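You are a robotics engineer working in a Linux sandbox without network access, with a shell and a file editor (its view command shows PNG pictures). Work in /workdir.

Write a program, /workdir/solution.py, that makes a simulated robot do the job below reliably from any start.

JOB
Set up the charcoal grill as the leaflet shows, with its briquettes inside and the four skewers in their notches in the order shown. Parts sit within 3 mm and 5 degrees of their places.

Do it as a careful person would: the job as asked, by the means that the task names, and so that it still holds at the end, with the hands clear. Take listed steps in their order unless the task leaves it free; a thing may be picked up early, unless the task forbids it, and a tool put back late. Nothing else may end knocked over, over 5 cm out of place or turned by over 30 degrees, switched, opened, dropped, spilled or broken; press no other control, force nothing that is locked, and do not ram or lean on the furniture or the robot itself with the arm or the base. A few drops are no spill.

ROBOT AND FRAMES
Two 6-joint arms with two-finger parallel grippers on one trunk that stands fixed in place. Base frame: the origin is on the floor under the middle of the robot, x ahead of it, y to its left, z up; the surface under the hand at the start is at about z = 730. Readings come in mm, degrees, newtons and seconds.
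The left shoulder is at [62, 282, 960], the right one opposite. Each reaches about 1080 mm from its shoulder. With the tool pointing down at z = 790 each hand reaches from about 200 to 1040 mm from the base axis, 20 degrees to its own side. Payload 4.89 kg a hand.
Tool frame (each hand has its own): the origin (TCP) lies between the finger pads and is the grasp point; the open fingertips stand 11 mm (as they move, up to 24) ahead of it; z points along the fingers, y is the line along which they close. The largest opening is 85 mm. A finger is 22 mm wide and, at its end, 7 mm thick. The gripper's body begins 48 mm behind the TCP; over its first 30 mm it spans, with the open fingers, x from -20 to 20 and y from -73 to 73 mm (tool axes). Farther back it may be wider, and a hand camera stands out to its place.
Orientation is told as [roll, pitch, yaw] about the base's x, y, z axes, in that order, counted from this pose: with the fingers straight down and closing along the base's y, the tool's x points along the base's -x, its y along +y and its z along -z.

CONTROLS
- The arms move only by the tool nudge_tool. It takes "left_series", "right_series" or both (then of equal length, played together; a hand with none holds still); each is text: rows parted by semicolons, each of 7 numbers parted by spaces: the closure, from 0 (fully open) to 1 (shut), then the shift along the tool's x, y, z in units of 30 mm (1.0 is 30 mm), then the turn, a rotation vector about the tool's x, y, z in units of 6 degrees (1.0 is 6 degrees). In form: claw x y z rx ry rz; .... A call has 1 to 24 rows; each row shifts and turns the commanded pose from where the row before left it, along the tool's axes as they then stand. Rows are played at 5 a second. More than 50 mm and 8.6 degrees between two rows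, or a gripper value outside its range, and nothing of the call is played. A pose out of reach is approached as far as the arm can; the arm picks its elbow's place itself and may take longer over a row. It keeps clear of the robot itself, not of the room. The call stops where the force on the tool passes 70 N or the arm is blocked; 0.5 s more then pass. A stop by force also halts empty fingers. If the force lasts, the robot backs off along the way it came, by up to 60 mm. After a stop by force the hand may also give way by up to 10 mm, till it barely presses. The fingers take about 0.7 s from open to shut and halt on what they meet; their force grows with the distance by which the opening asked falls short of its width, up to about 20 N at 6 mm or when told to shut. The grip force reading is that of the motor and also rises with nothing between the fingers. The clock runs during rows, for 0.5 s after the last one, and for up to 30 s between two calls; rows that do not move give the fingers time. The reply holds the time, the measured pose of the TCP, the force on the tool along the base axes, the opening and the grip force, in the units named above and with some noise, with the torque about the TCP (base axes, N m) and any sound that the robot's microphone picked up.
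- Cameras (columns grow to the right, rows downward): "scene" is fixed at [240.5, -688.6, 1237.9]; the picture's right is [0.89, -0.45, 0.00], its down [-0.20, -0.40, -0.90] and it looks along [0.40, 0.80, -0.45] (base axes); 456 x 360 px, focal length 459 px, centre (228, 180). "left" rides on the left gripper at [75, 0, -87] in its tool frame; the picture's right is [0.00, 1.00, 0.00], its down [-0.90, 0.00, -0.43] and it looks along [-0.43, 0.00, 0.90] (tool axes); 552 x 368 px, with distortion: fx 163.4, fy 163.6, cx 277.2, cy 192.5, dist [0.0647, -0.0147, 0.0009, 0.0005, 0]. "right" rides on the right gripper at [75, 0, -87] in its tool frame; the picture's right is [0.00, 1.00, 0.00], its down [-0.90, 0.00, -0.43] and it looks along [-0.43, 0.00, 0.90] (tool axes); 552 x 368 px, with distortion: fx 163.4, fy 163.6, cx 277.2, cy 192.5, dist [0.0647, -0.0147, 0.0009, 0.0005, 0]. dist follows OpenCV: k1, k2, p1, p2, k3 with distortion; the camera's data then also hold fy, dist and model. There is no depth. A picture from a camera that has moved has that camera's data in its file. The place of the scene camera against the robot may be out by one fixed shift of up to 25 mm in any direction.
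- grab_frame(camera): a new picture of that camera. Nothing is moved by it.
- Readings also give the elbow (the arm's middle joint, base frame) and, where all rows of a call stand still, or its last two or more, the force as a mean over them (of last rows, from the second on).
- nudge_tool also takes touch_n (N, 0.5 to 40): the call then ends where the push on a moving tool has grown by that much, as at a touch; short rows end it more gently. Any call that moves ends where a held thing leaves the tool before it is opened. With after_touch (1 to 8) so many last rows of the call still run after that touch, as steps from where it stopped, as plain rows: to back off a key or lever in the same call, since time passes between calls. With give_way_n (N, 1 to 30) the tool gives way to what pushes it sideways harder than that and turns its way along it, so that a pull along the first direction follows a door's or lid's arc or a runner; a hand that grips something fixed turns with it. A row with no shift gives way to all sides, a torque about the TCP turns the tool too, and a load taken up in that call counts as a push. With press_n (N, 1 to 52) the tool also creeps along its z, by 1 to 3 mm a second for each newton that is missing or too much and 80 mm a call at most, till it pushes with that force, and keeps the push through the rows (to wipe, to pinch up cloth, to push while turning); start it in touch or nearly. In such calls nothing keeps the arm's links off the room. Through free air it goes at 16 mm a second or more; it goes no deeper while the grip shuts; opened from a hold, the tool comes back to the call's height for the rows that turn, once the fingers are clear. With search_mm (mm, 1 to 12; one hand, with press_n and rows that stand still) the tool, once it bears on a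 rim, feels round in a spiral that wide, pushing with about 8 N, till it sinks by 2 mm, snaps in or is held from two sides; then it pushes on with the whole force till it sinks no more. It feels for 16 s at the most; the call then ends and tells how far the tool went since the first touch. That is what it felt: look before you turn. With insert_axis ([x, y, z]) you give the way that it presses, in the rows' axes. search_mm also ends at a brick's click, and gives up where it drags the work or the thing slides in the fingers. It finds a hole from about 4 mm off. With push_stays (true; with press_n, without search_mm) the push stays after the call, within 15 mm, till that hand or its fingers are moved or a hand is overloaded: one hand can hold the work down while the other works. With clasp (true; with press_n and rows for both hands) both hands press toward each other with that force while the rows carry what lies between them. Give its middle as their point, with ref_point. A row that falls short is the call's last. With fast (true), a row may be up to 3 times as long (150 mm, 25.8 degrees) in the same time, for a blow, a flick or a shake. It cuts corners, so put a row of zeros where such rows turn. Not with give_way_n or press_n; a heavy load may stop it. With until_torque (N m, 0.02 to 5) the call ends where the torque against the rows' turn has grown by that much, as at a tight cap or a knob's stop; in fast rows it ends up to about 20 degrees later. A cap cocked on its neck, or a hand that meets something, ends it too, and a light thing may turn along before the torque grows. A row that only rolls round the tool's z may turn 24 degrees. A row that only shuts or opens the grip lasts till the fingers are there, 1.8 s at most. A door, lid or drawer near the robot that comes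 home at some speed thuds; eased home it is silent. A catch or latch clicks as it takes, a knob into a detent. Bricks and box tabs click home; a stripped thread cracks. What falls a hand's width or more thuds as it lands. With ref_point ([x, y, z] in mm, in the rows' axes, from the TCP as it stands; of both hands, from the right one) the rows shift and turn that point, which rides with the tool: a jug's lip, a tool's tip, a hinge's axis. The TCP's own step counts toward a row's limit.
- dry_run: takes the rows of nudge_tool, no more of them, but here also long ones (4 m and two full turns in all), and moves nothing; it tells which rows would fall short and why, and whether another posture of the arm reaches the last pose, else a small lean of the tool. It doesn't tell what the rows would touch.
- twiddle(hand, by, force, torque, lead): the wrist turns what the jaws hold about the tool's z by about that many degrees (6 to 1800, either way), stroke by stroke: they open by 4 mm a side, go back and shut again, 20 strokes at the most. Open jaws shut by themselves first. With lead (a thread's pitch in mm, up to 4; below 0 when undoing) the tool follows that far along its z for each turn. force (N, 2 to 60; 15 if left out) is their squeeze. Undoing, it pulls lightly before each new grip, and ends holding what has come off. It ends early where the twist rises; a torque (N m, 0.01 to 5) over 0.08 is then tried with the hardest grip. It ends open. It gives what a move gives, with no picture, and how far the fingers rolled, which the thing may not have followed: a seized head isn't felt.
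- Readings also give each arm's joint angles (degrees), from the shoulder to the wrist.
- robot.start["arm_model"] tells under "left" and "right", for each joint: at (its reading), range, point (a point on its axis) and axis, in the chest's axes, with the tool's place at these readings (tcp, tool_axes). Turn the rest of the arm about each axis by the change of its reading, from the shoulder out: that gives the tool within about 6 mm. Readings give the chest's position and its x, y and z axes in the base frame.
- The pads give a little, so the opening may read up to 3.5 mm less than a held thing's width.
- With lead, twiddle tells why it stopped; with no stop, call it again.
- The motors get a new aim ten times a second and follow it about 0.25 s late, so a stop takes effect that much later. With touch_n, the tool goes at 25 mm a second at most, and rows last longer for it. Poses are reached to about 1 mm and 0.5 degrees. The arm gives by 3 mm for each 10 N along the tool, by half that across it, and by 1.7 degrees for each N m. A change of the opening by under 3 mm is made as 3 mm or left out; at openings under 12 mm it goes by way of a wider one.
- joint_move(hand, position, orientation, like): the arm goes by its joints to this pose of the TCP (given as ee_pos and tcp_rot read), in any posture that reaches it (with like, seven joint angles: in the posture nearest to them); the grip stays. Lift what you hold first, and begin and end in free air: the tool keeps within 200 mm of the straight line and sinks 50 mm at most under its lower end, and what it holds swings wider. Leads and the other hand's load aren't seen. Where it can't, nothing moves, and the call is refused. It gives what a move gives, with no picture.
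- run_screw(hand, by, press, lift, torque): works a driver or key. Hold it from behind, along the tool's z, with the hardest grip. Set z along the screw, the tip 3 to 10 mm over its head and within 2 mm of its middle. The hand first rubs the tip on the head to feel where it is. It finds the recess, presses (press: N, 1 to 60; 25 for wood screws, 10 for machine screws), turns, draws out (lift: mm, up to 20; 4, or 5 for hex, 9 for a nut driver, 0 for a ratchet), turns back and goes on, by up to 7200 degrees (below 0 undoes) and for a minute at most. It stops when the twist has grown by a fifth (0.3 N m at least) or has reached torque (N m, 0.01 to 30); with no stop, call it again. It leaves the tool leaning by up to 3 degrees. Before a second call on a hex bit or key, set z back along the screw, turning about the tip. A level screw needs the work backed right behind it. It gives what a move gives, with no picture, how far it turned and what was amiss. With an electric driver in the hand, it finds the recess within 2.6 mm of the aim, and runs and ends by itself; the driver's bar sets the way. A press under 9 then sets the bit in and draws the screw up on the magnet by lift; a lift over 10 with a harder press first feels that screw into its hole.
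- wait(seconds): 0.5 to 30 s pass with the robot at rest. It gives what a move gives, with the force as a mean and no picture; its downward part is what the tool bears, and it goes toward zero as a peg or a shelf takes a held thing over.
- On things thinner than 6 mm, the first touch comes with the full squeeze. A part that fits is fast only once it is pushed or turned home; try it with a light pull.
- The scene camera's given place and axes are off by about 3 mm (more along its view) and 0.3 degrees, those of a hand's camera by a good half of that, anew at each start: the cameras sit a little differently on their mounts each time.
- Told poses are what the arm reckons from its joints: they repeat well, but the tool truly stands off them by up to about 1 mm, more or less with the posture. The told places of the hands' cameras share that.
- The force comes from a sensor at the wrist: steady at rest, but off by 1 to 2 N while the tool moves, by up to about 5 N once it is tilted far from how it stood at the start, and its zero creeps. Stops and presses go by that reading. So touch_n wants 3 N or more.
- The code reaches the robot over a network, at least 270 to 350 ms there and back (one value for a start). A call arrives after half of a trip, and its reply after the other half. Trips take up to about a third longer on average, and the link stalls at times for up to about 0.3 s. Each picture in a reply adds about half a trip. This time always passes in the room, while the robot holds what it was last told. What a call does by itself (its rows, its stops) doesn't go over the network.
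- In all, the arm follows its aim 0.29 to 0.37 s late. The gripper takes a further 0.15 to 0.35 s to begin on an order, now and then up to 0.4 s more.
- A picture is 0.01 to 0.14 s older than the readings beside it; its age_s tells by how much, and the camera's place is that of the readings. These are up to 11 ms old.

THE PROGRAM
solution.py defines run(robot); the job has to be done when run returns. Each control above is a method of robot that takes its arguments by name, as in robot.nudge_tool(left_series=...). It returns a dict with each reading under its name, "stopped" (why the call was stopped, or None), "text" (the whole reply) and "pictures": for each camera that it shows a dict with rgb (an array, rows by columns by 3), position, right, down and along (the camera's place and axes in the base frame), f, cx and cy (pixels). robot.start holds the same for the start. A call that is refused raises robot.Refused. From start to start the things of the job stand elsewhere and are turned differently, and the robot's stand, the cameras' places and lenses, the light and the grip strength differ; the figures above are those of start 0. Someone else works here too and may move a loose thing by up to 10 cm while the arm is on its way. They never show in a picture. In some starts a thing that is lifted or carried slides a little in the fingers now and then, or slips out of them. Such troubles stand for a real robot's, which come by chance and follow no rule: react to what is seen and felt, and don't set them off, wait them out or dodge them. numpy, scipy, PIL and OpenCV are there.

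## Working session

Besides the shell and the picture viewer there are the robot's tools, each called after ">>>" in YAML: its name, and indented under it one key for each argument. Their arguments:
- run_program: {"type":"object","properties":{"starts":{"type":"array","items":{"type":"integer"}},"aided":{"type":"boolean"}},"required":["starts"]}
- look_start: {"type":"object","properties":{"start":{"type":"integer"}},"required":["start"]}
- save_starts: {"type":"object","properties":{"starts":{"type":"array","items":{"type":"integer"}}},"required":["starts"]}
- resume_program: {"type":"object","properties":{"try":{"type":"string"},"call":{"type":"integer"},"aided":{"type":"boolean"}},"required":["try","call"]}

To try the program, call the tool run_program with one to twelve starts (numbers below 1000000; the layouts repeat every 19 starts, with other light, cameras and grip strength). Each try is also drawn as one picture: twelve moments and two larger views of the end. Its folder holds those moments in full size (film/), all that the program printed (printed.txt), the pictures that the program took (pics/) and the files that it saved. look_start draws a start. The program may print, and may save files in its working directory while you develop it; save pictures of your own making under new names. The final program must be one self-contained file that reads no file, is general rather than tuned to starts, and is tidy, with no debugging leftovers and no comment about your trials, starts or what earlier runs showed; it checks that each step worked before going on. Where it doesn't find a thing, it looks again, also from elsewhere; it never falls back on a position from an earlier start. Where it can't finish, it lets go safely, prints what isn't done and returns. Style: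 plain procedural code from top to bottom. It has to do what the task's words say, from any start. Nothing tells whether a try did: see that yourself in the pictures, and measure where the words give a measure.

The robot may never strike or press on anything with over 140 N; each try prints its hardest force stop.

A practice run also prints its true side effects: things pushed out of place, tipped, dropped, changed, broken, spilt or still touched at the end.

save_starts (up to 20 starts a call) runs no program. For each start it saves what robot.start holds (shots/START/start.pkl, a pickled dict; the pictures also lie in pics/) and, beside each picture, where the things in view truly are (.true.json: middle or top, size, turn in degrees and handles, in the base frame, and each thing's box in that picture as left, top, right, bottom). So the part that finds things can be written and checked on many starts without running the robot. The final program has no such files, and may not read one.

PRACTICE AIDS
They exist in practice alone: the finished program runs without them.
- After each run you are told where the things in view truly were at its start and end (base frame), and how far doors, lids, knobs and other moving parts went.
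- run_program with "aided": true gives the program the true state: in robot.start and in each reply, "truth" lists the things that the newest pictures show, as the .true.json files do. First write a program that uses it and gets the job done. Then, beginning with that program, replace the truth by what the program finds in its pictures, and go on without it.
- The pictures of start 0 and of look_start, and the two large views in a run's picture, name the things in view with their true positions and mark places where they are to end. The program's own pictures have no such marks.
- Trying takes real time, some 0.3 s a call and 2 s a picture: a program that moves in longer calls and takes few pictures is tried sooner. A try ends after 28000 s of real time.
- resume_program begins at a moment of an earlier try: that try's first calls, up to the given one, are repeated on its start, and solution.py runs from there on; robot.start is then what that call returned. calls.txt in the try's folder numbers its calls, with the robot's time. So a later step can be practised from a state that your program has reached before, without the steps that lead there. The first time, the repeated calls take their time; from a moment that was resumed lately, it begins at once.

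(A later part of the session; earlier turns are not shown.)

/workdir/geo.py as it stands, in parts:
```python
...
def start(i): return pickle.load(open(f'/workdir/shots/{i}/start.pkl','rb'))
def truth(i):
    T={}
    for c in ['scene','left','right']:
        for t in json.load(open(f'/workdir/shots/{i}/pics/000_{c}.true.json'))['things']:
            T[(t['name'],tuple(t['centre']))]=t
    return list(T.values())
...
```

```bash
cd /workdir; cat fit0.py; cat m_grip.py; cat mont.py
```

```text
import numpy as np, cv2, pickle
from scipy.spatial import ConvexHull
from scipy.spatial.transform import Rotation as Rot
from scipy.optimize import least_squares
from scipy import ndimage as ndi
from geo import *
R0=np.diag([-1.,1.,-1.])
def rot_of(rpy): return Rot.from_euler('xyz',rpy,degrees=True).as_matrix()@R0
def load(f):
    p,r,t=pickle.load(open(f+'.pkl','rb')); return p
def corr(p,c):
    # c: camera-frame shift (3) and turn (3, degrees)
    q=dict(p); A=axes(p); q['position']=np.asarray(p['position'])+np.asarray(c[:3])@A
    A2=Rot.from_rotvec(np.radians(c[3:])).as_matrix().T@A
    q['right'],q['down'],q['along']=A2
    return q
def frame(x,y,yaw):
    a=np.radians(yaw); return np.array([x,y,0.]),np.array([np.cos(a),np.sin(a),0]),np.array([-np.sin(a),np.cos(a),0])
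def bright(im,g=0.6): return (255*(im/255.)**g).astype(np.uint8)

def solid(pts):
    pts=np.asarray(pts,float); h=ConvexHull(pts)
    planes=[];fid=[]
    for e in h.equations:
        for k,q in enumerate(planes):
            if q[:3]@e[:3]>0.99999: fid.append(k); break
        else: fid.append(len(planes)); planes.append(e)
    planes=np.array(planes); edges=[]
    for i,nb in enumerate(h.neighbors):
        for j,n in enumerate(nb):
            if n>i and fid[n]!=fid[i]:
                a,b=np.delete(h.simplices[i],j); edges.append((a,b,fid[i],fid[n]))
    return dict(pts=pts,planes=planes,edges=np.array(edges))
def boxp(x0,x1,y0,y1,z0,z1): return [[x,y,z] for x in (x0,x1) for y in (y0,y1) for z in (z0,z1)]
def ringp(x,y,r,z,n=12): return [[x+r*np.cos(a),y+r*np.sin(a),z] for a in np.arange(n)*2*np.pi/n]
def cast(solids,o,d):
    best=np.full(len(d),np.inf)
    for s in solids:
        P=s['planes']; den=d@P[:,:3].T; num=-(P[:,:3]@o+P[:,3])
        with np.errstate(divide='ignore',invalid='ignore'): t=num/den
        tin=np.where(den<0,t,-np.inf).max(1); tout=np.where(den>=0,t,np.inf).min(1)
        best=np.where((tin<tout)&(tin>0),np.minimum(best,tin),best)
    return best
def pose_of(v): return np.asarray(v[:3],float),Rot.from_euler('xyz',v[3:6],degrees=True).as_matrix()
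def samples(solids,pic,t,R,step=2.5,crease=0.5):
    o=R.T@(np.asarray(pic['position'])-t); out=[]
    for k,s in enumerate(solids):
        P=s['planes']; front=P[:,:3]@o+P[:,3]>0
        for a,b,f,g in s['edges']:
            if not(front[f] or front[g]): continue
            if front[f] and front[g] and P[f,:3]@P[g,:3]>crease: continue
            A,B=s['pts'][a],s['pts'][b]
            L=np.linalg.norm(np.diff(project(pic,np.array([A,B])@R.T+t),axis=0))
            n=int(np.clip(L/step,1,60))
            for u in (np.arange(n)+.5)/n: out.append((k,a,b,u,front[f]!=front[g]))
    out=np.array(out)
    X,T=spoints(solids,out)
    d=X-o; L=np.linalg.norm(d,axis=1)
    vis=cast(solids,o,d/L[:,None])>L-0.4
    return out[vis]
def spoints(solids,sm):
    off=np.cumsum([0]+[len(s['pts']) for s in solids]); V=np.vstack([s['pts'] for s in solids])
    k=sm[:,0].astype(int); A=V[off[k]+sm[:,1].astype(int)]; B=V[off[k]+sm[:,2].astype(int)]
    T=B-A
    return A+T*sm[:,3:4],T/np.linalg.norm(T,axis=1)[:,None]
def grip_mask(uv):
    u=np.abs(uv[:,0]-277); return (uv[:,1]<205)|((u<48)&(uv[:,1]<290))
def draw(pic,solids,t,R,scale=3,box=None,g=0.6,col=(0,255,0)):
    sm=samples(solids,pic,t,R,step=1.5,crease=0.9); X,_=spoints(solids,sm); uv=project(pic,X@R.T+t)
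    im=cv2.resize(bright(pic['rgb'][...,::-1],g),None,fx=scale,fy=scale,interpolation=cv2.INTER_CUBIC)
    q=np.round((uv+.5)*scale-.5).astype(int); ok=(q[:,0]>=0)&(q[:,0]<im.shape[1])&(q[:,1]>=0)&(q[:,1]<im.shape[0])
    im[q[ok,1],q[ok,0]]=col
    if box is None:
        lo=np.maximum(q[ok].min(0)-15,0); hi=q[ok].max(0)+15; return im[lo[1]:hi[1],lo[0]:hi[0]]
    return im[box[1]*scale:box[3]*scale,box[0]*scale:box[2]*scale]
def search(pic,uv,n,rng,thr=2.0):
    if 'lab' not in pic: pic['lab']=cv2.GaussianBlur(pic['rgb'].astype(np.float32),(0,0),0.6)
    s=np.arange(-rng-1,rng+1.01,0.25); tg=np.stack([-n[:,1],n[:,0]],1); prof=0
    for w in (-1,0,1):
        P=(uv[:,None]+w*tg[:,None]+s[None,:,None]*n[:,None]).astype(np.float32)
        prof=prof+cv2.remap(pic['lab'],P[...,0],P[...,1],cv2.INTER_CUBIC)/3
    g=np.linalg.norm(prof[:,4:]-prof[:,:-4],axis=2)/1.73; s=s[2:-2]
    pk=(g[:,1:-1]>=g[:,:-2])&(g[:,1:-1]>g[:,2:])
    sc=np.where(pk,g[:,1:-1]*np.exp(-.5*(s[1:-1]/rng)**2*2),0); j=sc.argmax(1)+1; i=np.arange(len(uv))
    a,b,c=g[i,j-1],g[i,j],g[i,j+1]; off=s[j]+.25*np.clip(.5*(a-c)/np.minimum(a-2*b+c,-1e-6),-1,1)
    return off,np.where(sc.max(1)>0,b,0)
def fit(pics,make,dims,free,pose,pfree,cam,cfree,rngs=(4,3,2,1.5,1.5),thr=3,verbose=True,mask=grip_mask,crease=0.5):
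    dims=dict(dims); pose=np.array(pose,float); cam=np.array(cam,float)
    for rng in rngs:
        solids=[solid(p) for p in make(dims)]; t,R=pose_of(pose); data=[]
        for p in pics:
            q=corr(p,cam); sm=samples(solids,q,t,R,crease=crease); X,T=spoints(solids,sm)
            uv=project(q,X@R.T+t); tg=project(q,(X+.1*T)@R.T+t)-uv; tg/=np.linalg.norm(tg,axis=1)[:,None]+1e-12
            n=np.stack([tg[:,1],-tg[:,0]],1)
            ok=mask(uv)&(uv[:,0]>6)&(uv[:,0]<545)&(uv[:,1]>6)
            sm,uv,n=sm[ok],uv[ok],n[ok]
            if len(sm)==0: continue
            off,g=search(p,uv,n,rng); ok=g>thr
            data.append((p,sm[ok],(uv+off[:,None]*n)[ok],n[ok],np.sqrt(np.minimum(g[ok],15)/15)))
        def unpack(x):
            d=dict(dims); d.update(zip(free,x)); ps=pose.copy(); ps[pfree]=x[len(free):len(free)+len(pfree)]; c=cam.copy(); c[cfree]=x[len(free)+len(pfree):]
            return d,ps,c
        def res(x,split=False):
            d,ps,c=unpack(x); ss=[dict(pts=np.asarray(p,float)) for p in make(d)]; t,R=pose_of(ps); out=[]
            for p,sm,uv,n,w in data:
                X,_=spoints(ss,sm); out.append(((project(corr(p,c),X@R.T+t)-uv)*n).sum(1)*w)
            return out if split else np.concatenate(out+[(x-x0)*0.1])
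        x0=np.array([dims[k] for k in free]+list(pose[pfree])+list(cam[cfree]),float)
        r=least_squares(res,x0,loss='cauchy',f_scale=max(.25,rng/6),diff_step=None,max_nfev=15); dims,pose,cam=unpack(r.x)
    if verbose:
        print({k:round(float(dims[k]),2) for k in free},'pose',np.round(pose,2),'cam',np.round(cam,3)); print('med',[round(float(np.median(np.abs(e))),2) for e in res(r.x,True)])
    return dims,pose,cam
from fit0 import *
np.set_printoptions(precision=2,suppress=True,linewidth=150)
# hand frame: x ahead, z up, camera at (-75,0,87)
a=np.radians(25.35)
NOM=dict(position=np.array([-75,0,87.]),right=np.array([0,1,0.]),down=np.array([np.cos(a),0,np.sin(a)]),along=np.array([np.sin(a),0,-np.cos(a)]),f=163.4,fy=163.6,cx=277.2,cy=192.5,dist=[0.0647,-0.0147,0.0009,0.0005,0])
ref=corr(NOM,[1.25,-.1,-1.3,-.05,.2,-.1])
segs=[((209,220),(187.5,253.5),-11),((216.5,245),(198.3,282),11),((177,256),(185,256),-11),((190,291.5),(203,325),-19.5),((235,303),(251,303),-15),((256,303.7),(270,307.7),-15),((232.6,304.5),(231.7,309),-15),((100,277.5),(85,292),-13.5),((228,311.3),(218,316),-36),((216,317.5),(206,326.5),-34)]
segs[7]=((98,279),(30,351),-13.5)
def back(uv,x):
    d=rays(ref,np.array(uv,float)); return ref['position']+d*(x-ref['position'][0])/d[0]
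W=np.array([[back(p,x),back(q,x)] for p,q,x in segs])
W=W[:8]
def pts(W,n=8):
    u=(np.arange(n)+.5)/n; P=W[:,:1]+u[None,:,None]*(W[:,1:]-W[:,:1]); D=np.repeat((W[:,1]-W[:,0])[:,None],n,1)
    P=P.reshape(-1,3); D=D.reshape(-1,3); D/=np.linalg.norm(D,axis=1)[:,None]
    return np.vstack([P,P*[1,-1,1]]),np.vstack([D,D*[1,-1,1]])
def meas(p,c,W,rng):
    q=corr(p,c); P,D=pts(W); uv=project(q,P); t=project(q,P+.1*D)-uv; t/=np.linalg.norm(t,axis=1)[:,None]; n=np.stack([t[:,1],-t[:,0]],1)
    off,g=search(p,uv,n,rng); return uv+off[:,None]*n,n,(g>3)*1.,off
def fitcam(p,c,W,rngs):
    for rng in rngs:
        uv,n,w,_=meas(p,c,W,rng); P,_=pts(W)
        f=lambda c:np.r_[((project(corr(p,c),P)-uv)*n).sum(1)*w,c/np.array([2,2,2,.15,.15,.15])*.5]
        c=least_squares(f,c,loss='cauchy',f_scale=max(.4,rng/4)).x
    return c
pics=[]
for i in range(19):
    for h in('left','right'): pics.append(dict(NOM,rgb=start(i)['pictures'][h]['rgb']))
cs=[fitcam(p,np.zeros(6),W,(9,7,5,3)) for p in pics]
for it in range(4):
    M=[meas(p,c,W,3 if it<2 else 1.5) for p,c in zip(pics,cs)]
    W0=W.copy(); c0=np.array(cs)
    def f(x):
        Wx=W0+x[:W0.size].reshape(W0.shape); P,_=pts(Wx); C=x[W0.size:].reshape(-1,6)
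        r=[((project(corr(p,c),P)-uv)*n).sum(1)*w for p,c,(uv,n,w,_) in zip(pics,C,M)]
        d=Wx-W0; sg=np.full(W0.shape,3.); sg[:4,:,0]=.02; sg[7,:,0]=.02
        return np.r_[np.concatenate(r),(C/np.array([2,2,2,.15,.15,.15])*.5).ravel(),(d/sg).ravel()*.3,(d[4:7,:,0]-d[4,0,0]).ravel()*20,C.mean(0)*np.array([20,20,20,200,200,200])]
    x=least_squares(f,np.r_[np.zeros(W0.size),c0.ravel()],loss='cauchy',f_scale=.5,max_nfev=6).x
    W=W0+x[:W0.size].reshape(W0.shape); cs=list(x[W0.size:].reshape(-1,6))
    cs=[fitcam(p,c,W,(4,2,1.5)) for p,c in zip(pics,cs)]
print(W.reshape(-1,6)); C=np.array(cs); print(C.mean(0),C.std(0)); print(C[[0,1,22,23]])
O=np.array([meas(p,c,W,2)[3] for p,c in zip(pics,cs)])
print(np.median(np.abs(O),1)); print(np.median(O.reshape(38,2,-1,8),axis=(0,3))); print(np.median(O.reshape(38,2,-1,8),axis=3).std(0))
pickle.dump((W,C),open('grip.pkl','wb'))
import sys,cv2,numpy as np
def mont(files,out,cols,s=1.0,labels=None):
    ims=[cv2.imread(f) if isinstance(f,str) else f for f in files]
    ims=[cv2.resize(i,None,fx=s,fy=s,interpolation=cv2.INTER_CUBIC if s>1 else cv2.INTER_AREA) for i in ims]
    h=max(i.shape[0] for i in ims); w=max(i.shape[1] for i in ims)
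    rows=(len(ims)+cols-1)//cols
    M=np.zeros((rows*h,cols*w,3),np.uint8)
    for k,i in enumerate(ims):
        i=i.copy()
        if i.ndim==2: i=cv2.cvtColor(i,cv2.COLOR_GRAY2BGR)
        if labels: cv2.putText(i,str(labels[k]),(4,16),0,0.55,(0,255,255),1,cv2.LINE_AA)
        M[k//cols*h:k//cols*h+i.shape[0],k%cols*w:k%cols*w+i.shape[1]]=i
    cv2.imwrite(out,M)
if __name__=='__main__':
    import os
    mont(sys.argv[4:],sys.argv[1],int(sys.argv[2]),float(sys.argv[3]),[os.path.basename(f) for f in sys.argv[4:]])
```

View /workdir/start0/pics/000_scene.png

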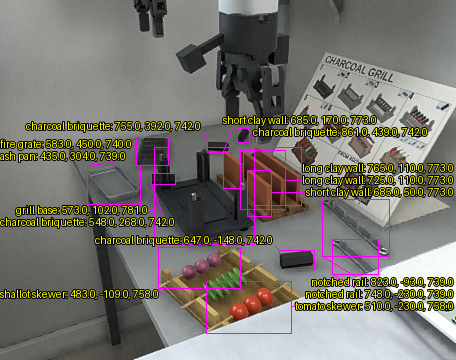

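```bash
cd /workdir; cat > t.py <<'E'
from geo import *
for i in range(19):
    T=truth(i); print(i,' | '.join('%s %d,%d,%d'%(''.join(w[0] for w in t['name'].split())+t['name'].split()[0][1],t['centre'][0],t['centre'][1],t['yaw']) for t in sorted(T,key=lambda t:t['name'])))
print(truth(0)[0])
E
python t.py; ls runs/004_start11 | head -100 | tr '\n' ' '; python mont.py tmp/m.png 3 0.9 runs/004_start11/b0.png runs/004_start11/g0.png runs/004_start11/n0.png runs/004_start11/r0.png runs/004_start11/r5.png runs/004_start11/w0.png runs/004_start11/l0.png runs/004_start11/l1.png runs/004_start11/r6.png
```

```text
0 aps 435,304,95 | cbh 647,-148,74 | cbh 755,392,50 | cbh 861,439,138 | cbh 791,266,122 | cbh 548,268,-115 | fgi 583,450,67 | gbr 573,102,-92 | lcwo 725,110,-90 | lcwo 765,110,-90 | nro 823,-93,-97 | nro 748,-230,-94 | ssh 483,-109,-77 | scwh 685,170,-90 | scwh 685,50,-90 | tso 510,-230,-77
1 aps 388,311,-88 | cbh 679,447,-2 | cbh 842,513,119 | cbh 689,334,142 | cbh 721,261,90 | cbh 783,151,114 | fgi 524,391,-116 | gbr 524,126,-94 | lcwo 675,110,-90 | lcwo 715,110,-90 | nro 634,-149,-91 | nro 689,-178,-82 | ssh 463,-109,-75 | scwh 635,170,-90 | scwh 635,50,-90 | tso 495,-229,-75
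2 aps 477,429,-124 | cbh 438,274,33 | cbh 880,508,-155 | cbh 614,388,42 | cbh 820,490,16 | cbh 723,477,67 | fgi 617,527,-95 | gbr 563,195,-85 | lcwo 752,239,-72 | lcwo 791,251,-72 | nro 699,-111,-79 | nro 854,-139,88 | ssh 486,-40,-64 | scwh 696,284,-72 | scwh 732,169,-72 | tso 540,-151,-64
3 aps 596,406,90 | cbh 843,529,136 | cbh 832,382,102 | cbh 956,196,-168 | cbh 933,395,-100 | cbh 991,540,-41 | fgi 715,389,-98 | gbr 659,151,82 | lcwo 847,200,-93 | lcwo 887,198,-93 | nro 819,-123,-103 | nro 974,-144,-79 | ssh 666,-16,-91 | scwh 810,262,-93 | scwh 804,142,-93 | tso 664,-140,-91
4 aps 443,396,93 | cbh 795,372,172 | cbh 723,359,-22 | cbh 696,467,100 | cbh 737,274,-106 | cbh 649,541,-174 | fgi 560,349,-103 | gbr 519,124,23 | lcwo 764,97,-92 | lcwo 804,95,-92 | nro 685,-145,-83 | nro 836,-169,-109 | ssh 550,-33,-89 | scwh 726,158,-92 | scwh 722,38,-92 | tso 553,-157,-89
5 aps 512,478,106 | cbh 499,263,-137 | cbh 846,513,-12 | cbh 764,464,161 | cbh 652,539,109 | cbh 837,364,-33 | fgi 665,366,-90 | gbr 625,128,-93 | lcwo 803,200,-82 | lcwo 843,205,-82 | nro 878,-145,98 | nro 741,-131,128 | ssh 539,-58,-95 | scwh 756,254,-82 | scwh 772,135,-82 | tso 528,-182,-95
6 aps 556,410,-85 | cbh 576,90,158 | cbh 541,265,-171 | cbh 876,471,-110 | cbh 649,578,-52 | cbh 754,543,0 | fgi 663,408,-96 | gbr 683,177,-90 | lcwo 861,171,-70 | lcwo 898,185,-70 | nro 775,-87,-88 | nro 870,-144,63 | ssh 600,-54,-79 | scwh 803,213,-70 | scwh 844,101,-70 | tso 624,-176,-79
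7 aps 547,395,82 | cbh 824,368,60 | cbh 827,471,-98 | cbh 864,266,-33 | cbh 783,541,126 | cbh 709,509,29 | fgi 666,347,-90 | gbr 573,115,-121 | lcwo 821,95,-93 | lcwo 861,93,-93 | nro 731,-125,-90 | nro 819,-161,110 | ssh 619,-110,-98 | scwh 784,157,-93 | scwh 778,37,-93 | tso 602,-232,-98
8 aps 383,406,-82 | cbh 390,115,-70 | cbh 770,450,46 | cbh 549,494,36 | cbh 629,473,-134 | cbh 586,308,147 | fgi 496,344,-90 | gbr 516,102,-85 | lcwo 708,109,-72 | lcwo 746,122,-72 | nro 596,-183,-78 | nro 700,-182,104 | ssh 416,-84,-87 | scwh 652,155,-72 | scwh 688,40,-72 | tso 423,-208,-87
9 aps 453,400,94 | cbh 705,314,-135 | cbh 845,415,-122 | cbh 656,408,-147 | cbh 733,458,170 | cbh 729,573,-114 | fgi 573,402,-91 | gbr 514,174,-94 | lcwo 707,136,-82 | lcwo 746,142,-82 | nro 738,-167,-100 | nro 675,-175,93 | ssh 519,-51,-105 | scwh 658,190,-82 | scwh 676,71,-82 | tso 487,-171,-105
10 aps 511,380,105 | cbh 840,431,142 | cbh 893,55,70 | cbh 744,535,-134 | cbh 620,527,-148 | cbh 843,346,-102 | fgi 696,342,-127 | gbr 618,103,-91 | lcwo 777,94,-92 | lcwo 817,92,-92 | nro 726,-190,-109 | nro 822,-217,-102 | ssh 539,-70,-86 | scwh 739,155,-92 | scwh 735,35,-92 | tso 548,-194,-86
11 aps 434,373,33 | cbh 690,484,-6 | cbh 705,368,-50 | cbh 485,524,-155 | cbh 621,592,165 | cbh 791,495,-136 | fgi 578,381,-90 | gbr 522,157,-95 | lcwo 675,160,-90 | lcwo 715,160,-90 | nro 615,-117,-86 | nro 693,-75,-75 | ssh 494,-33,-89 | scwh 635,220,-90 | scwh 635,100,-90 | tso 497,-157,-89
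12 aps 411,433,-78 | cbh 419,281,7 | cbh 737,544,-78 | cbh 496,571,160 | cbh 766,592,89 | cbh 594,555,-65 | fgi 654,440,1 | gbr 528,200,-93 | lcwo 675,210,-90 | lcwo 715,210,-90 | nro 803,61,88 | nro 723,-36,-85 | ssh 596,-6,-93 | scwh 635,270,-90 | scwh 635,150,-90 | tso 589,-130,-93
13 aps 541,299,-177 | cbh 496,208,-81 | cbh 883,511,119 | cbh 755,316,59 | cbh 884,321,164 | cbh 678,302,-120 | fgi 659,463,175 | gbr 613,122,-91 | lcwo 805,95,-87 | lcwo 845,97,-87 | nro 742,-183,-87 | nro 816,-227,-98 | ssh 577,-68,-96 | scwh 761,152,-87 | scwh 769,33,-87 | tso 563,-192,-96
14 aps 401,444,-100 | cbh 758,188,143 | cbh 665,457,15 | cbh 553,539,164 | cbh 710,355,152 | cbh 737,478,-117 | fgi 565,399,-89 | gbr 501,163,-93 | lcwo 656,171,-91 | lcwo 696,171,-91 | nro 632,-137,-89 | nro 729,-113,-72 | ssh 430,-55,-69 | scwh 617,232,-91 | scwh 616,112,-91 | tso 475,-170,-69
15 aps 545,554,-77 | cbh 801,496,86 | cbh 725,723,133 | cbh 868,538,-12 | cbh 594,719,-61 | cbh 900,700,167 | fgi 697,542,-102 | gbr 586,317,-87 | lcwo 761,287,-94 | lcwo 801,284,-94 | nro 846,-5,168 | nro 869,176,93 | ssh 580,147,-93 | scwh 725,349,-94 | scwh 717,230,-94 | tso 573,23,-93
16 aps 610,321,103 | cbh 827,403,-47 | cbh 897,318,-173 | cbh 624,495,134 | cbh 930,504,91 | cbh 829,480,-78 | fgi 741,364,-88 | gbr 669,100,-89 | lcwo 831,95,-94 | lcwo 871,92,-94 | nro 777,-193,-89 | nro 958,-159,-74 | ssh 604,-108,-73 | scwh 795,158,-94 | scwh 787,38,-94 | tso 641,-227,-73
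17 aps 597,405,75 | cbh 710,341,-71 | cbh 817,326,-126 | cbh 700,265,-108 | cbh 886,350,-174 | cbh 916,168,-176 | fgi 803,499,151 | gbr 670,107,-89 | lcwo 825,110,-90 | lcwo 865,110,-90 | nro 785,-145,-90 | nro 852,-174,-84 | ssh 675,-69,-92 | scwh 785,170,-90 | scwh 785,50,-90 | tso 671,-193,-92
18 aps 605,445,-90 | cbh 515,401,95 | cbh 893,452,47 | cbh 536,584,-27 | cbh 608,607,-67 | cbh 820,642,-146 | fgi 773,473,-115 | gbr 655,216,-77 | lcwo 859,199,-100 | lcwo 899,192,-100 | nro 768,-55,-85 | nro 880,-86,-103 | ssh 609,7,-96 | scwh 831,266,-100 | scwh 809,147,-100 | tso 596,-116,-96
{'name': 'grill base', 'centre': [573.0, 102.0, 781.0], 'size': [236.0, 136.0, 103.0], 'yaw': -92.0, 'tilt': 0, 'foot_top_z': [730.0, 833.0], 'box': [333, 130, 511, 212]}
b0.pkl b0.png b1.pkl b1.png b10.pkl b10.png b2.pkl b2.png b3.pkl b3.png b4.pkl b4.png b5.pkl b5.png b6.pkl b6.png b7.pkl b7.png b8.pkl b8.png b9.pkl b9.png c0.pkl c0.png c1.pkl c1.png c2.pkl c2.png c3.pkl c3.png c4.pkl c4.png calls.txt film film.png g0.pkl g0.png g1.pkl g1.png g2.pkl g2.png g3.pkl g3.png g4.pkl g4.png l0.pkl l0.png l1.pkl l1.png n0.pkl n0.png n1.pkl n1.png n2.pkl n2.png p0.pkl p0.png p1.pkl p1.png p2.pkl p2.png p3.pkl p3.png pics printed.txt r0.pkl r0.png r1.pkl r1.png r2.pkl r2.png r3.pkl r3.png r4.pkl r4.png r5.pkl r5.png r6.pkl r6.png r7.pkl r7.png s0.pkl s0.png s1.pkl s1.png s2.pkl s2.png solution.py w0.pkl w0.png 
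```

View /workdir/tmp/m.png

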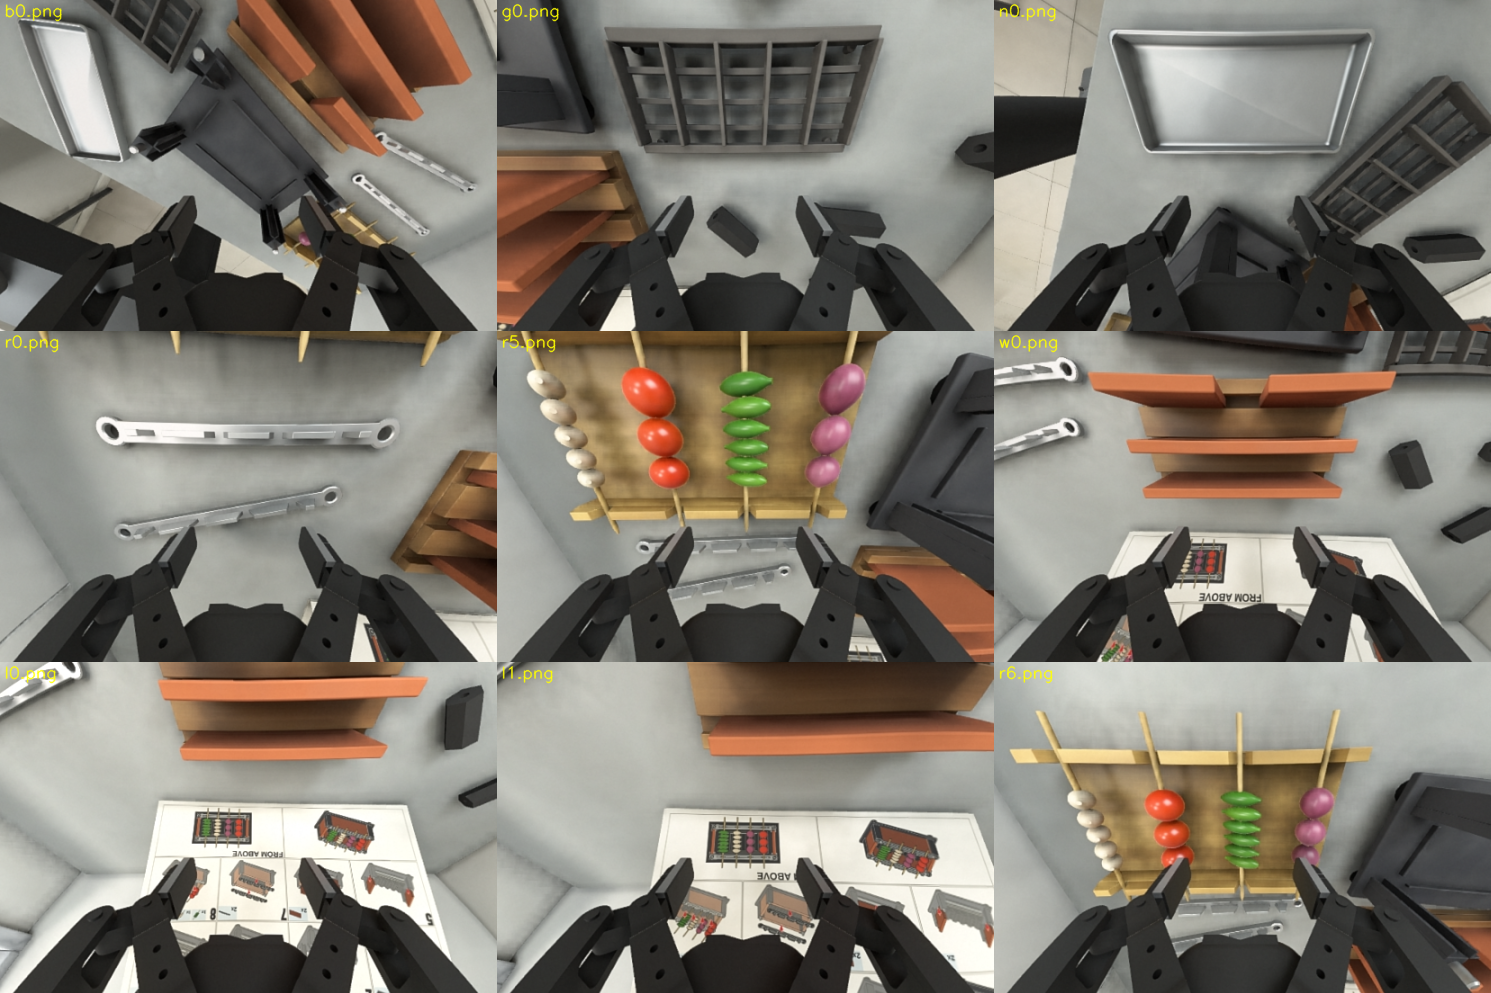

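```bash
cd /workdir; df -h . | tail -1; ls runs/004_start11/pics | head -6; cat runs/004_start11/pics/$(ls runs/004_start11/pics | grep json | sed -n 5p) | head -c 900; echo; head -5 runs/004_start11/calls.txt | cut -c1-200; cat > t.py <<'E'
from geo import *
s=start(0); print(s.keys()); print(s['arm_model'])
for i in range(19):
    s=start(i); print(i,s['left_ee_pos'],s['left_tcp_rot'],s['right_ee_pos'],s['right_tcp_rot'],s['chest position'])
E
python t.py
```

```text
/dev/vda        252G  1.5G   80G   2% /
000_left.json
000_left.png
000_right.json
000_right.png
000_scene.json
000_scene.png
{"position": [528.5, 233.0, 966.2], "right": [0.9959, -0.0904, -0.0006], "down": [-0.0812, -0.8987, 0.4311], "along": [-0.0396, -0.4293, -0.9023], "f": 163.4, "cx": 277.2, "cy": 192.5, "fy": 163.6, "dist": [0.0647, -0.0147, 0.0009, 0.0005, 0], "model": "radial", "age_s": 0.019}
1 2.4 s nudge_tool
2 4.6 s nudge_tool
3 5.9 s wait
4 7.2 s wait
5 8.4 s wait
dict_keys(['stopped', 'text', 'time_s', 'left_ee_pos', 'left_tcp_rot', 'left_force', 'left_ft_torque', 'left_grip_width', 'left_grasp_force', 'left_joint angles', 'left_elbow', 'right_ee_pos', 'right_tcp_rot', 'right_force', 'right_ft_torque', 'right_grip_width', 'right_grasp_force', 'right_joint angles', 'right_elbow', 'chest position', 'chest axes', 'pictures', 'arm_model'])
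{'left': {'at': [-0.89, 0.39, 0.0, 98.22, 98.58, 90.02, -0.9], 'range': [[-170.0, 170.0], [-95.0, 112.0], [0.0, 0.0], [2.0, 164.0], [-66.0, 273.0], [-170.0, 170.0], [-175.0, 175.0]], 'point': [[60.0, 420.0, 0.0], [62.1, 282.0, 0.0], [62.1, 282.0, 0.0], [63.0, 413.0, 425.0], [450.6, 419.1, 366.3], [452.5, 292.1, 366.3], [552.5, 293.7, 266.2]], 'axis': [[0.0, 0.0, -1.0], [-0.0155, 0.9999, 0.0], [0.0, 0.0, 0.0], [-0.0155, 0.9999, 0.0], [0.0155, -0.9999, 0.0], [0.9999, 0.0155, -0.0006], [0.0006, -0.0004, 1.0]], 'slides': [False, False, False, False, False, False, False], 'tcp': [552.4, 293.7, 124.2], 'tool_axes': [[-1.0, 0.0002, 0.0006], [0.0002, 1.0, 0.0004], [-0.0006, 0.0004, -1.0]]}, 'right': {'at': [14.92, 8.14, 0.0, 100.63, 108.75, 89.96, 15.01], 'range': [[-170.0, 170.0], [-95.0, 112.0], [0.0, 0.0], [2.0, 164.0], [-66.0, 273.0], [-170.0, 170.0], [-175.0, 175.0]], 'point': [[60.0, -420.0, 0.0], [24.5, -286.7, 0.0], [24.5, -286.7, 0.0], [116.3, -397.7, 420.7], [475.0, -302.2, 294.6], [442.3, -179.4, 294.6], [538.8, -153.6, 194.5]], 'axis': [[0.0, 0.0, 1.0], [-0.2575, 0.9663, 0.0], [0.0, 0.0, 0.0], [-0.2575, 0.9663, 0.0], [0.2575, -0.9663, 0.0], [-0.9663, -0.2575, 0.0004], [-0.0006, 0.0005, -1.0]], 'slides': [False, False, False, False, False, False, False], 'tcp': [538.8, -153.6, 52.5], 'tool_axes': [[-1.0, 0.0015, 0.0006], [0.0015, 1.0, 0.0005], [-0.0006, 0.0005, -1.0]]}}
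0 [552.5, 293.6, 1084.5] [0.0, 0.0, 0.0] [538.8, -153.7, 1012.5] [0.0, 0.0, -0.1] [-0.0, 0.1, 960.1]
1 [697.1, 347.7, 1053.8] [0.1, 0.0, 0.0] [549.5, -111.0, 1035.8] [0.1, -0.1, -0.1] [-0.1, 0.1, 960.0]
2 [643.7, 439.8, 1014.7] [0.0, 0.0, 0.0] [546.4, -124.5, 1025.4] [0.0, 0.0, 0.0] [0.1, 0.1, 960.1]
3 [660.3, 445.9, 1039.1] [-0.4, -0.1, 0.2] [615.9, -180.8, 1098.0] [0.0, -0.1, -0.1] [-0.2, -0.2, 959.9]
4 [627.4, 344.4, 1044.3] [0.0, 0.0, 0.0] [531.5, -177.6, 1070.6] [0.0, 0.0, 0.0] [0.1, -0.1, 960.0]
5 [536.4, 273.7, 1056.6] [0.0, -0.1, 0.1] [658.4, -215.9, 1059.4] [0.0, -0.1, 0.0] [-0.1, 0.2, 959.9]
6 [700.6, 353.1, 999.0] [0.0, 0.0, 0.0] [532.3, -177.2, 1088.4] [0.0, -0.1, 0.0] [0.1, -0.1, 960.0]
7 [516.4, 218.4, 1070.1] [0.0, 0.0, -0.1] [537.7, -157.1, 1023.6] [0.1, 0.0, 0.0] [-0.1, -0.0, 960.1]
8 [690.1, 338.1, 1043.0] [0.0, 0.0, 0.0] [620.6, -168.3, 1008.2] [0.0, -0.1, 0.0] [-0.1, -0.2, 959.9]
9 [535.1, 274.9, 1019.6] [0.0, 0.0, 0.0] [552.3, -94.5, 1067.6] [0.1, 0.0, 0.0] [0.0, -0.1, 960.0]
10 [533.4, 173.6, 1034.5] [0.0, -0.1, 0.0] [592.2, -229.1, 999.1] [0.0, 0.0, 0.0] [-0.1, 0.1, 959.8]
11 [625.0, 359.3, 1022.3] [0.0, 0.0, 0.0] [542.1, -143.2, 1013.1] [0.0, 0.0, 0.0] [-0.2, -0.2, 959.9]
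12 [574.4, 438.2, 991.6] [0.0, 0.0, 0.0] [553.1, -91.9, 1010.1] [0.0, 0.0, 0.0] [0.1, 0.0, 960.1]
13 [548.2, 276.4, 1025.7] [0.1, 0.0, 0.0] [525.5, -193.6, 1073.3] [0.3, 0.0, -0.1] [0.0, 0.1, 960.0]
14 [575.4, 325.8, 1036.6] [0.0, 0.0, 0.0] [621.4, -179.5, 1035.5] [0.0, 0.0, 0.0] [0.2, 0.1, 960.0]
15 [539.7, 563.6, 1085.4] [0.0, 0.0, -0.1] [560.0, 4.6, 1062.6] [0.1, 0.0, 0.0] [0.1, -0.1, 959.9]
16 [551.9, 227.0, 1041.9] [0.0, 0.0, 0.0] [553.1, -224.1, 1076.0] [-0.1, 0.0, -0.1] [0.0, -0.1, 960.0]
17 [489.5, 273.5, 1081.3] [0.0, 0.0, 0.0] [540.9, -147.4, 1088.2] [0.1, -0.1, -0.1] [-0.0, 0.1, 959.9]
18 [612.5, 448.8, 1037.8] [0.0, 0.0, 0.0] [549.3, -110.6, 1020.2] [0.0, 0.0, 0.0] [-0.1, 0.1, 960.0]
```

```bash
mkdir -p /workdir/src /workdir/dev && cd /workdir && cat > dev/collect.py <<'E'
import cv2, pickle
import numpy as np
from scipy.spatial.transform import Rotation
state={}
TO_TOOL=np.array([-1.,1.,-1.])
SIDE={'left':1,'right':-1}
def pose(x=0,y=0,z=0,yaw=0,pitch=0,roll=0):
    r=np.eye(4); r[:3,:3]=Rotation.from_euler('xyz',[roll,pitch,yaw],degrees=True).as_matrix(); r[:3,3]=x,y,z; return r
def hand_pose(hand):
    roll,pitch,yaw=state['reply'][hand+'_tcp_rot']
    return pose(*state['reply'][hand+'_ee_pos'],yaw,pitch,roll)
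def move(hand,goal):
    a=hand_pose(hand); rel=np.linalg.inv(a)@goal; rv=Rotation.from_matrix(rel[:3,:3]).as_rotvec(degrees=True)
    n=int(max(1,np.ceil(np.linalg.norm(rel[:3,3])/40),np.ceil(np.linalg.norm(rv)/8)))
    rows=[]
    for i in range(n):
        d=Rotation.from_rotvec(rv*i/n,degrees=True).inv().apply(rel[:3,3]/n)
        rows.append([0,*(d*TO_TOOL/30),*(rv*TO_TOOL/n/6)])
    rows+=[[0]*7]*2
    for i in range(0,len(rows),24):
        state['reply']=state['robot'].nudge_tool(**{hand+'_series':'; '.join(' '.join('%.5f'%v for v in r) for r in rows[i:i+24])})
        if state['reply']['stopped']: print('STOP',state['reply']['stopped']); break
LOG=[]
def snap(hand,tag):
    r=state['robot'].grab_frame(camera=hand); p=dict(r['pictures'][hand]); p['rgb']=cv2.imencode('.png',p['rgb'])[1]
    LOG.append(dict(tag=tag,hand=hand,pic=p,H=hand_pose(hand),truth=r.get('truth'),reply={k:v for k,v in state['reply'].items() if k not in('pictures','truth')}))
TAB={(573,102):(0,379,595),(524,126):(1,329,595),(563,195):(2,379,645),(659,151):(3,479,645),(519,124):(4,379,595),(625,128):(5,429,595),(683,177):(6,479,645),(573,115):(7,429,595),(516,102):(8,329,595),(514,174):(9,329,645),(618,103):(10,429,595),(522,157):(11,329,645),(528,200):(12,329,695),(613,122):(13,429,595),(501,163):(14,329,645),(586,317):(15,429,795),(669,100):(16,479,595),(670,107):(17,479,595),(655,216):(18,479,695)}
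def run(robot):
    state.update(robot=robot,reply=robot.start)
    b=[t for t in robot.start['truth'] if t['name']=='grill base'][0]['centre']
    k=min(TAB,key=lambda k:np.hypot(k[0]-b[0],k[1]-b[1])); L,F,W=TAB[k]; print('layout',L,k,b)
    for h in SIDE:
        p=dict(robot.start['pictures'][h]); p['rgb']=cv2.imencode('.png',p['rgb'])[1]
        LOG.append(dict(tag='start',hand=h,pic=p,H=hand_pose(h),truth=robot.start['truth']))
    move('right',pose(500,-170,1020)); snap('right','edge')
    move('right',pose(380,-360,1080))
    move('left',pose(500,350,1020)); snap('left','edge')
    for h,ys in(('left',(W-190,W-400)),('right',(W-790,W-590))):
        if h=='right':
            move('left',pose(F+130,W-300,1050)); move('left',pose(340,W-220,1080)); move('right',pose(F+130,ys[0],1020))
        for j,y in enumerate(ys):
            for dx,pitch in [(130,0),(280,0),(400,-15)][::1-2*j]:
                move(h,pose(F+dx,y,920,pitch=pitch)); snap(h,'survey')
    pickle.dump(dict(layout=L,F=F,W=W,log=LOG),open('log.pkl','wb'))
E
cp dev/collect.py solution.py
```

```text
(no output)
```

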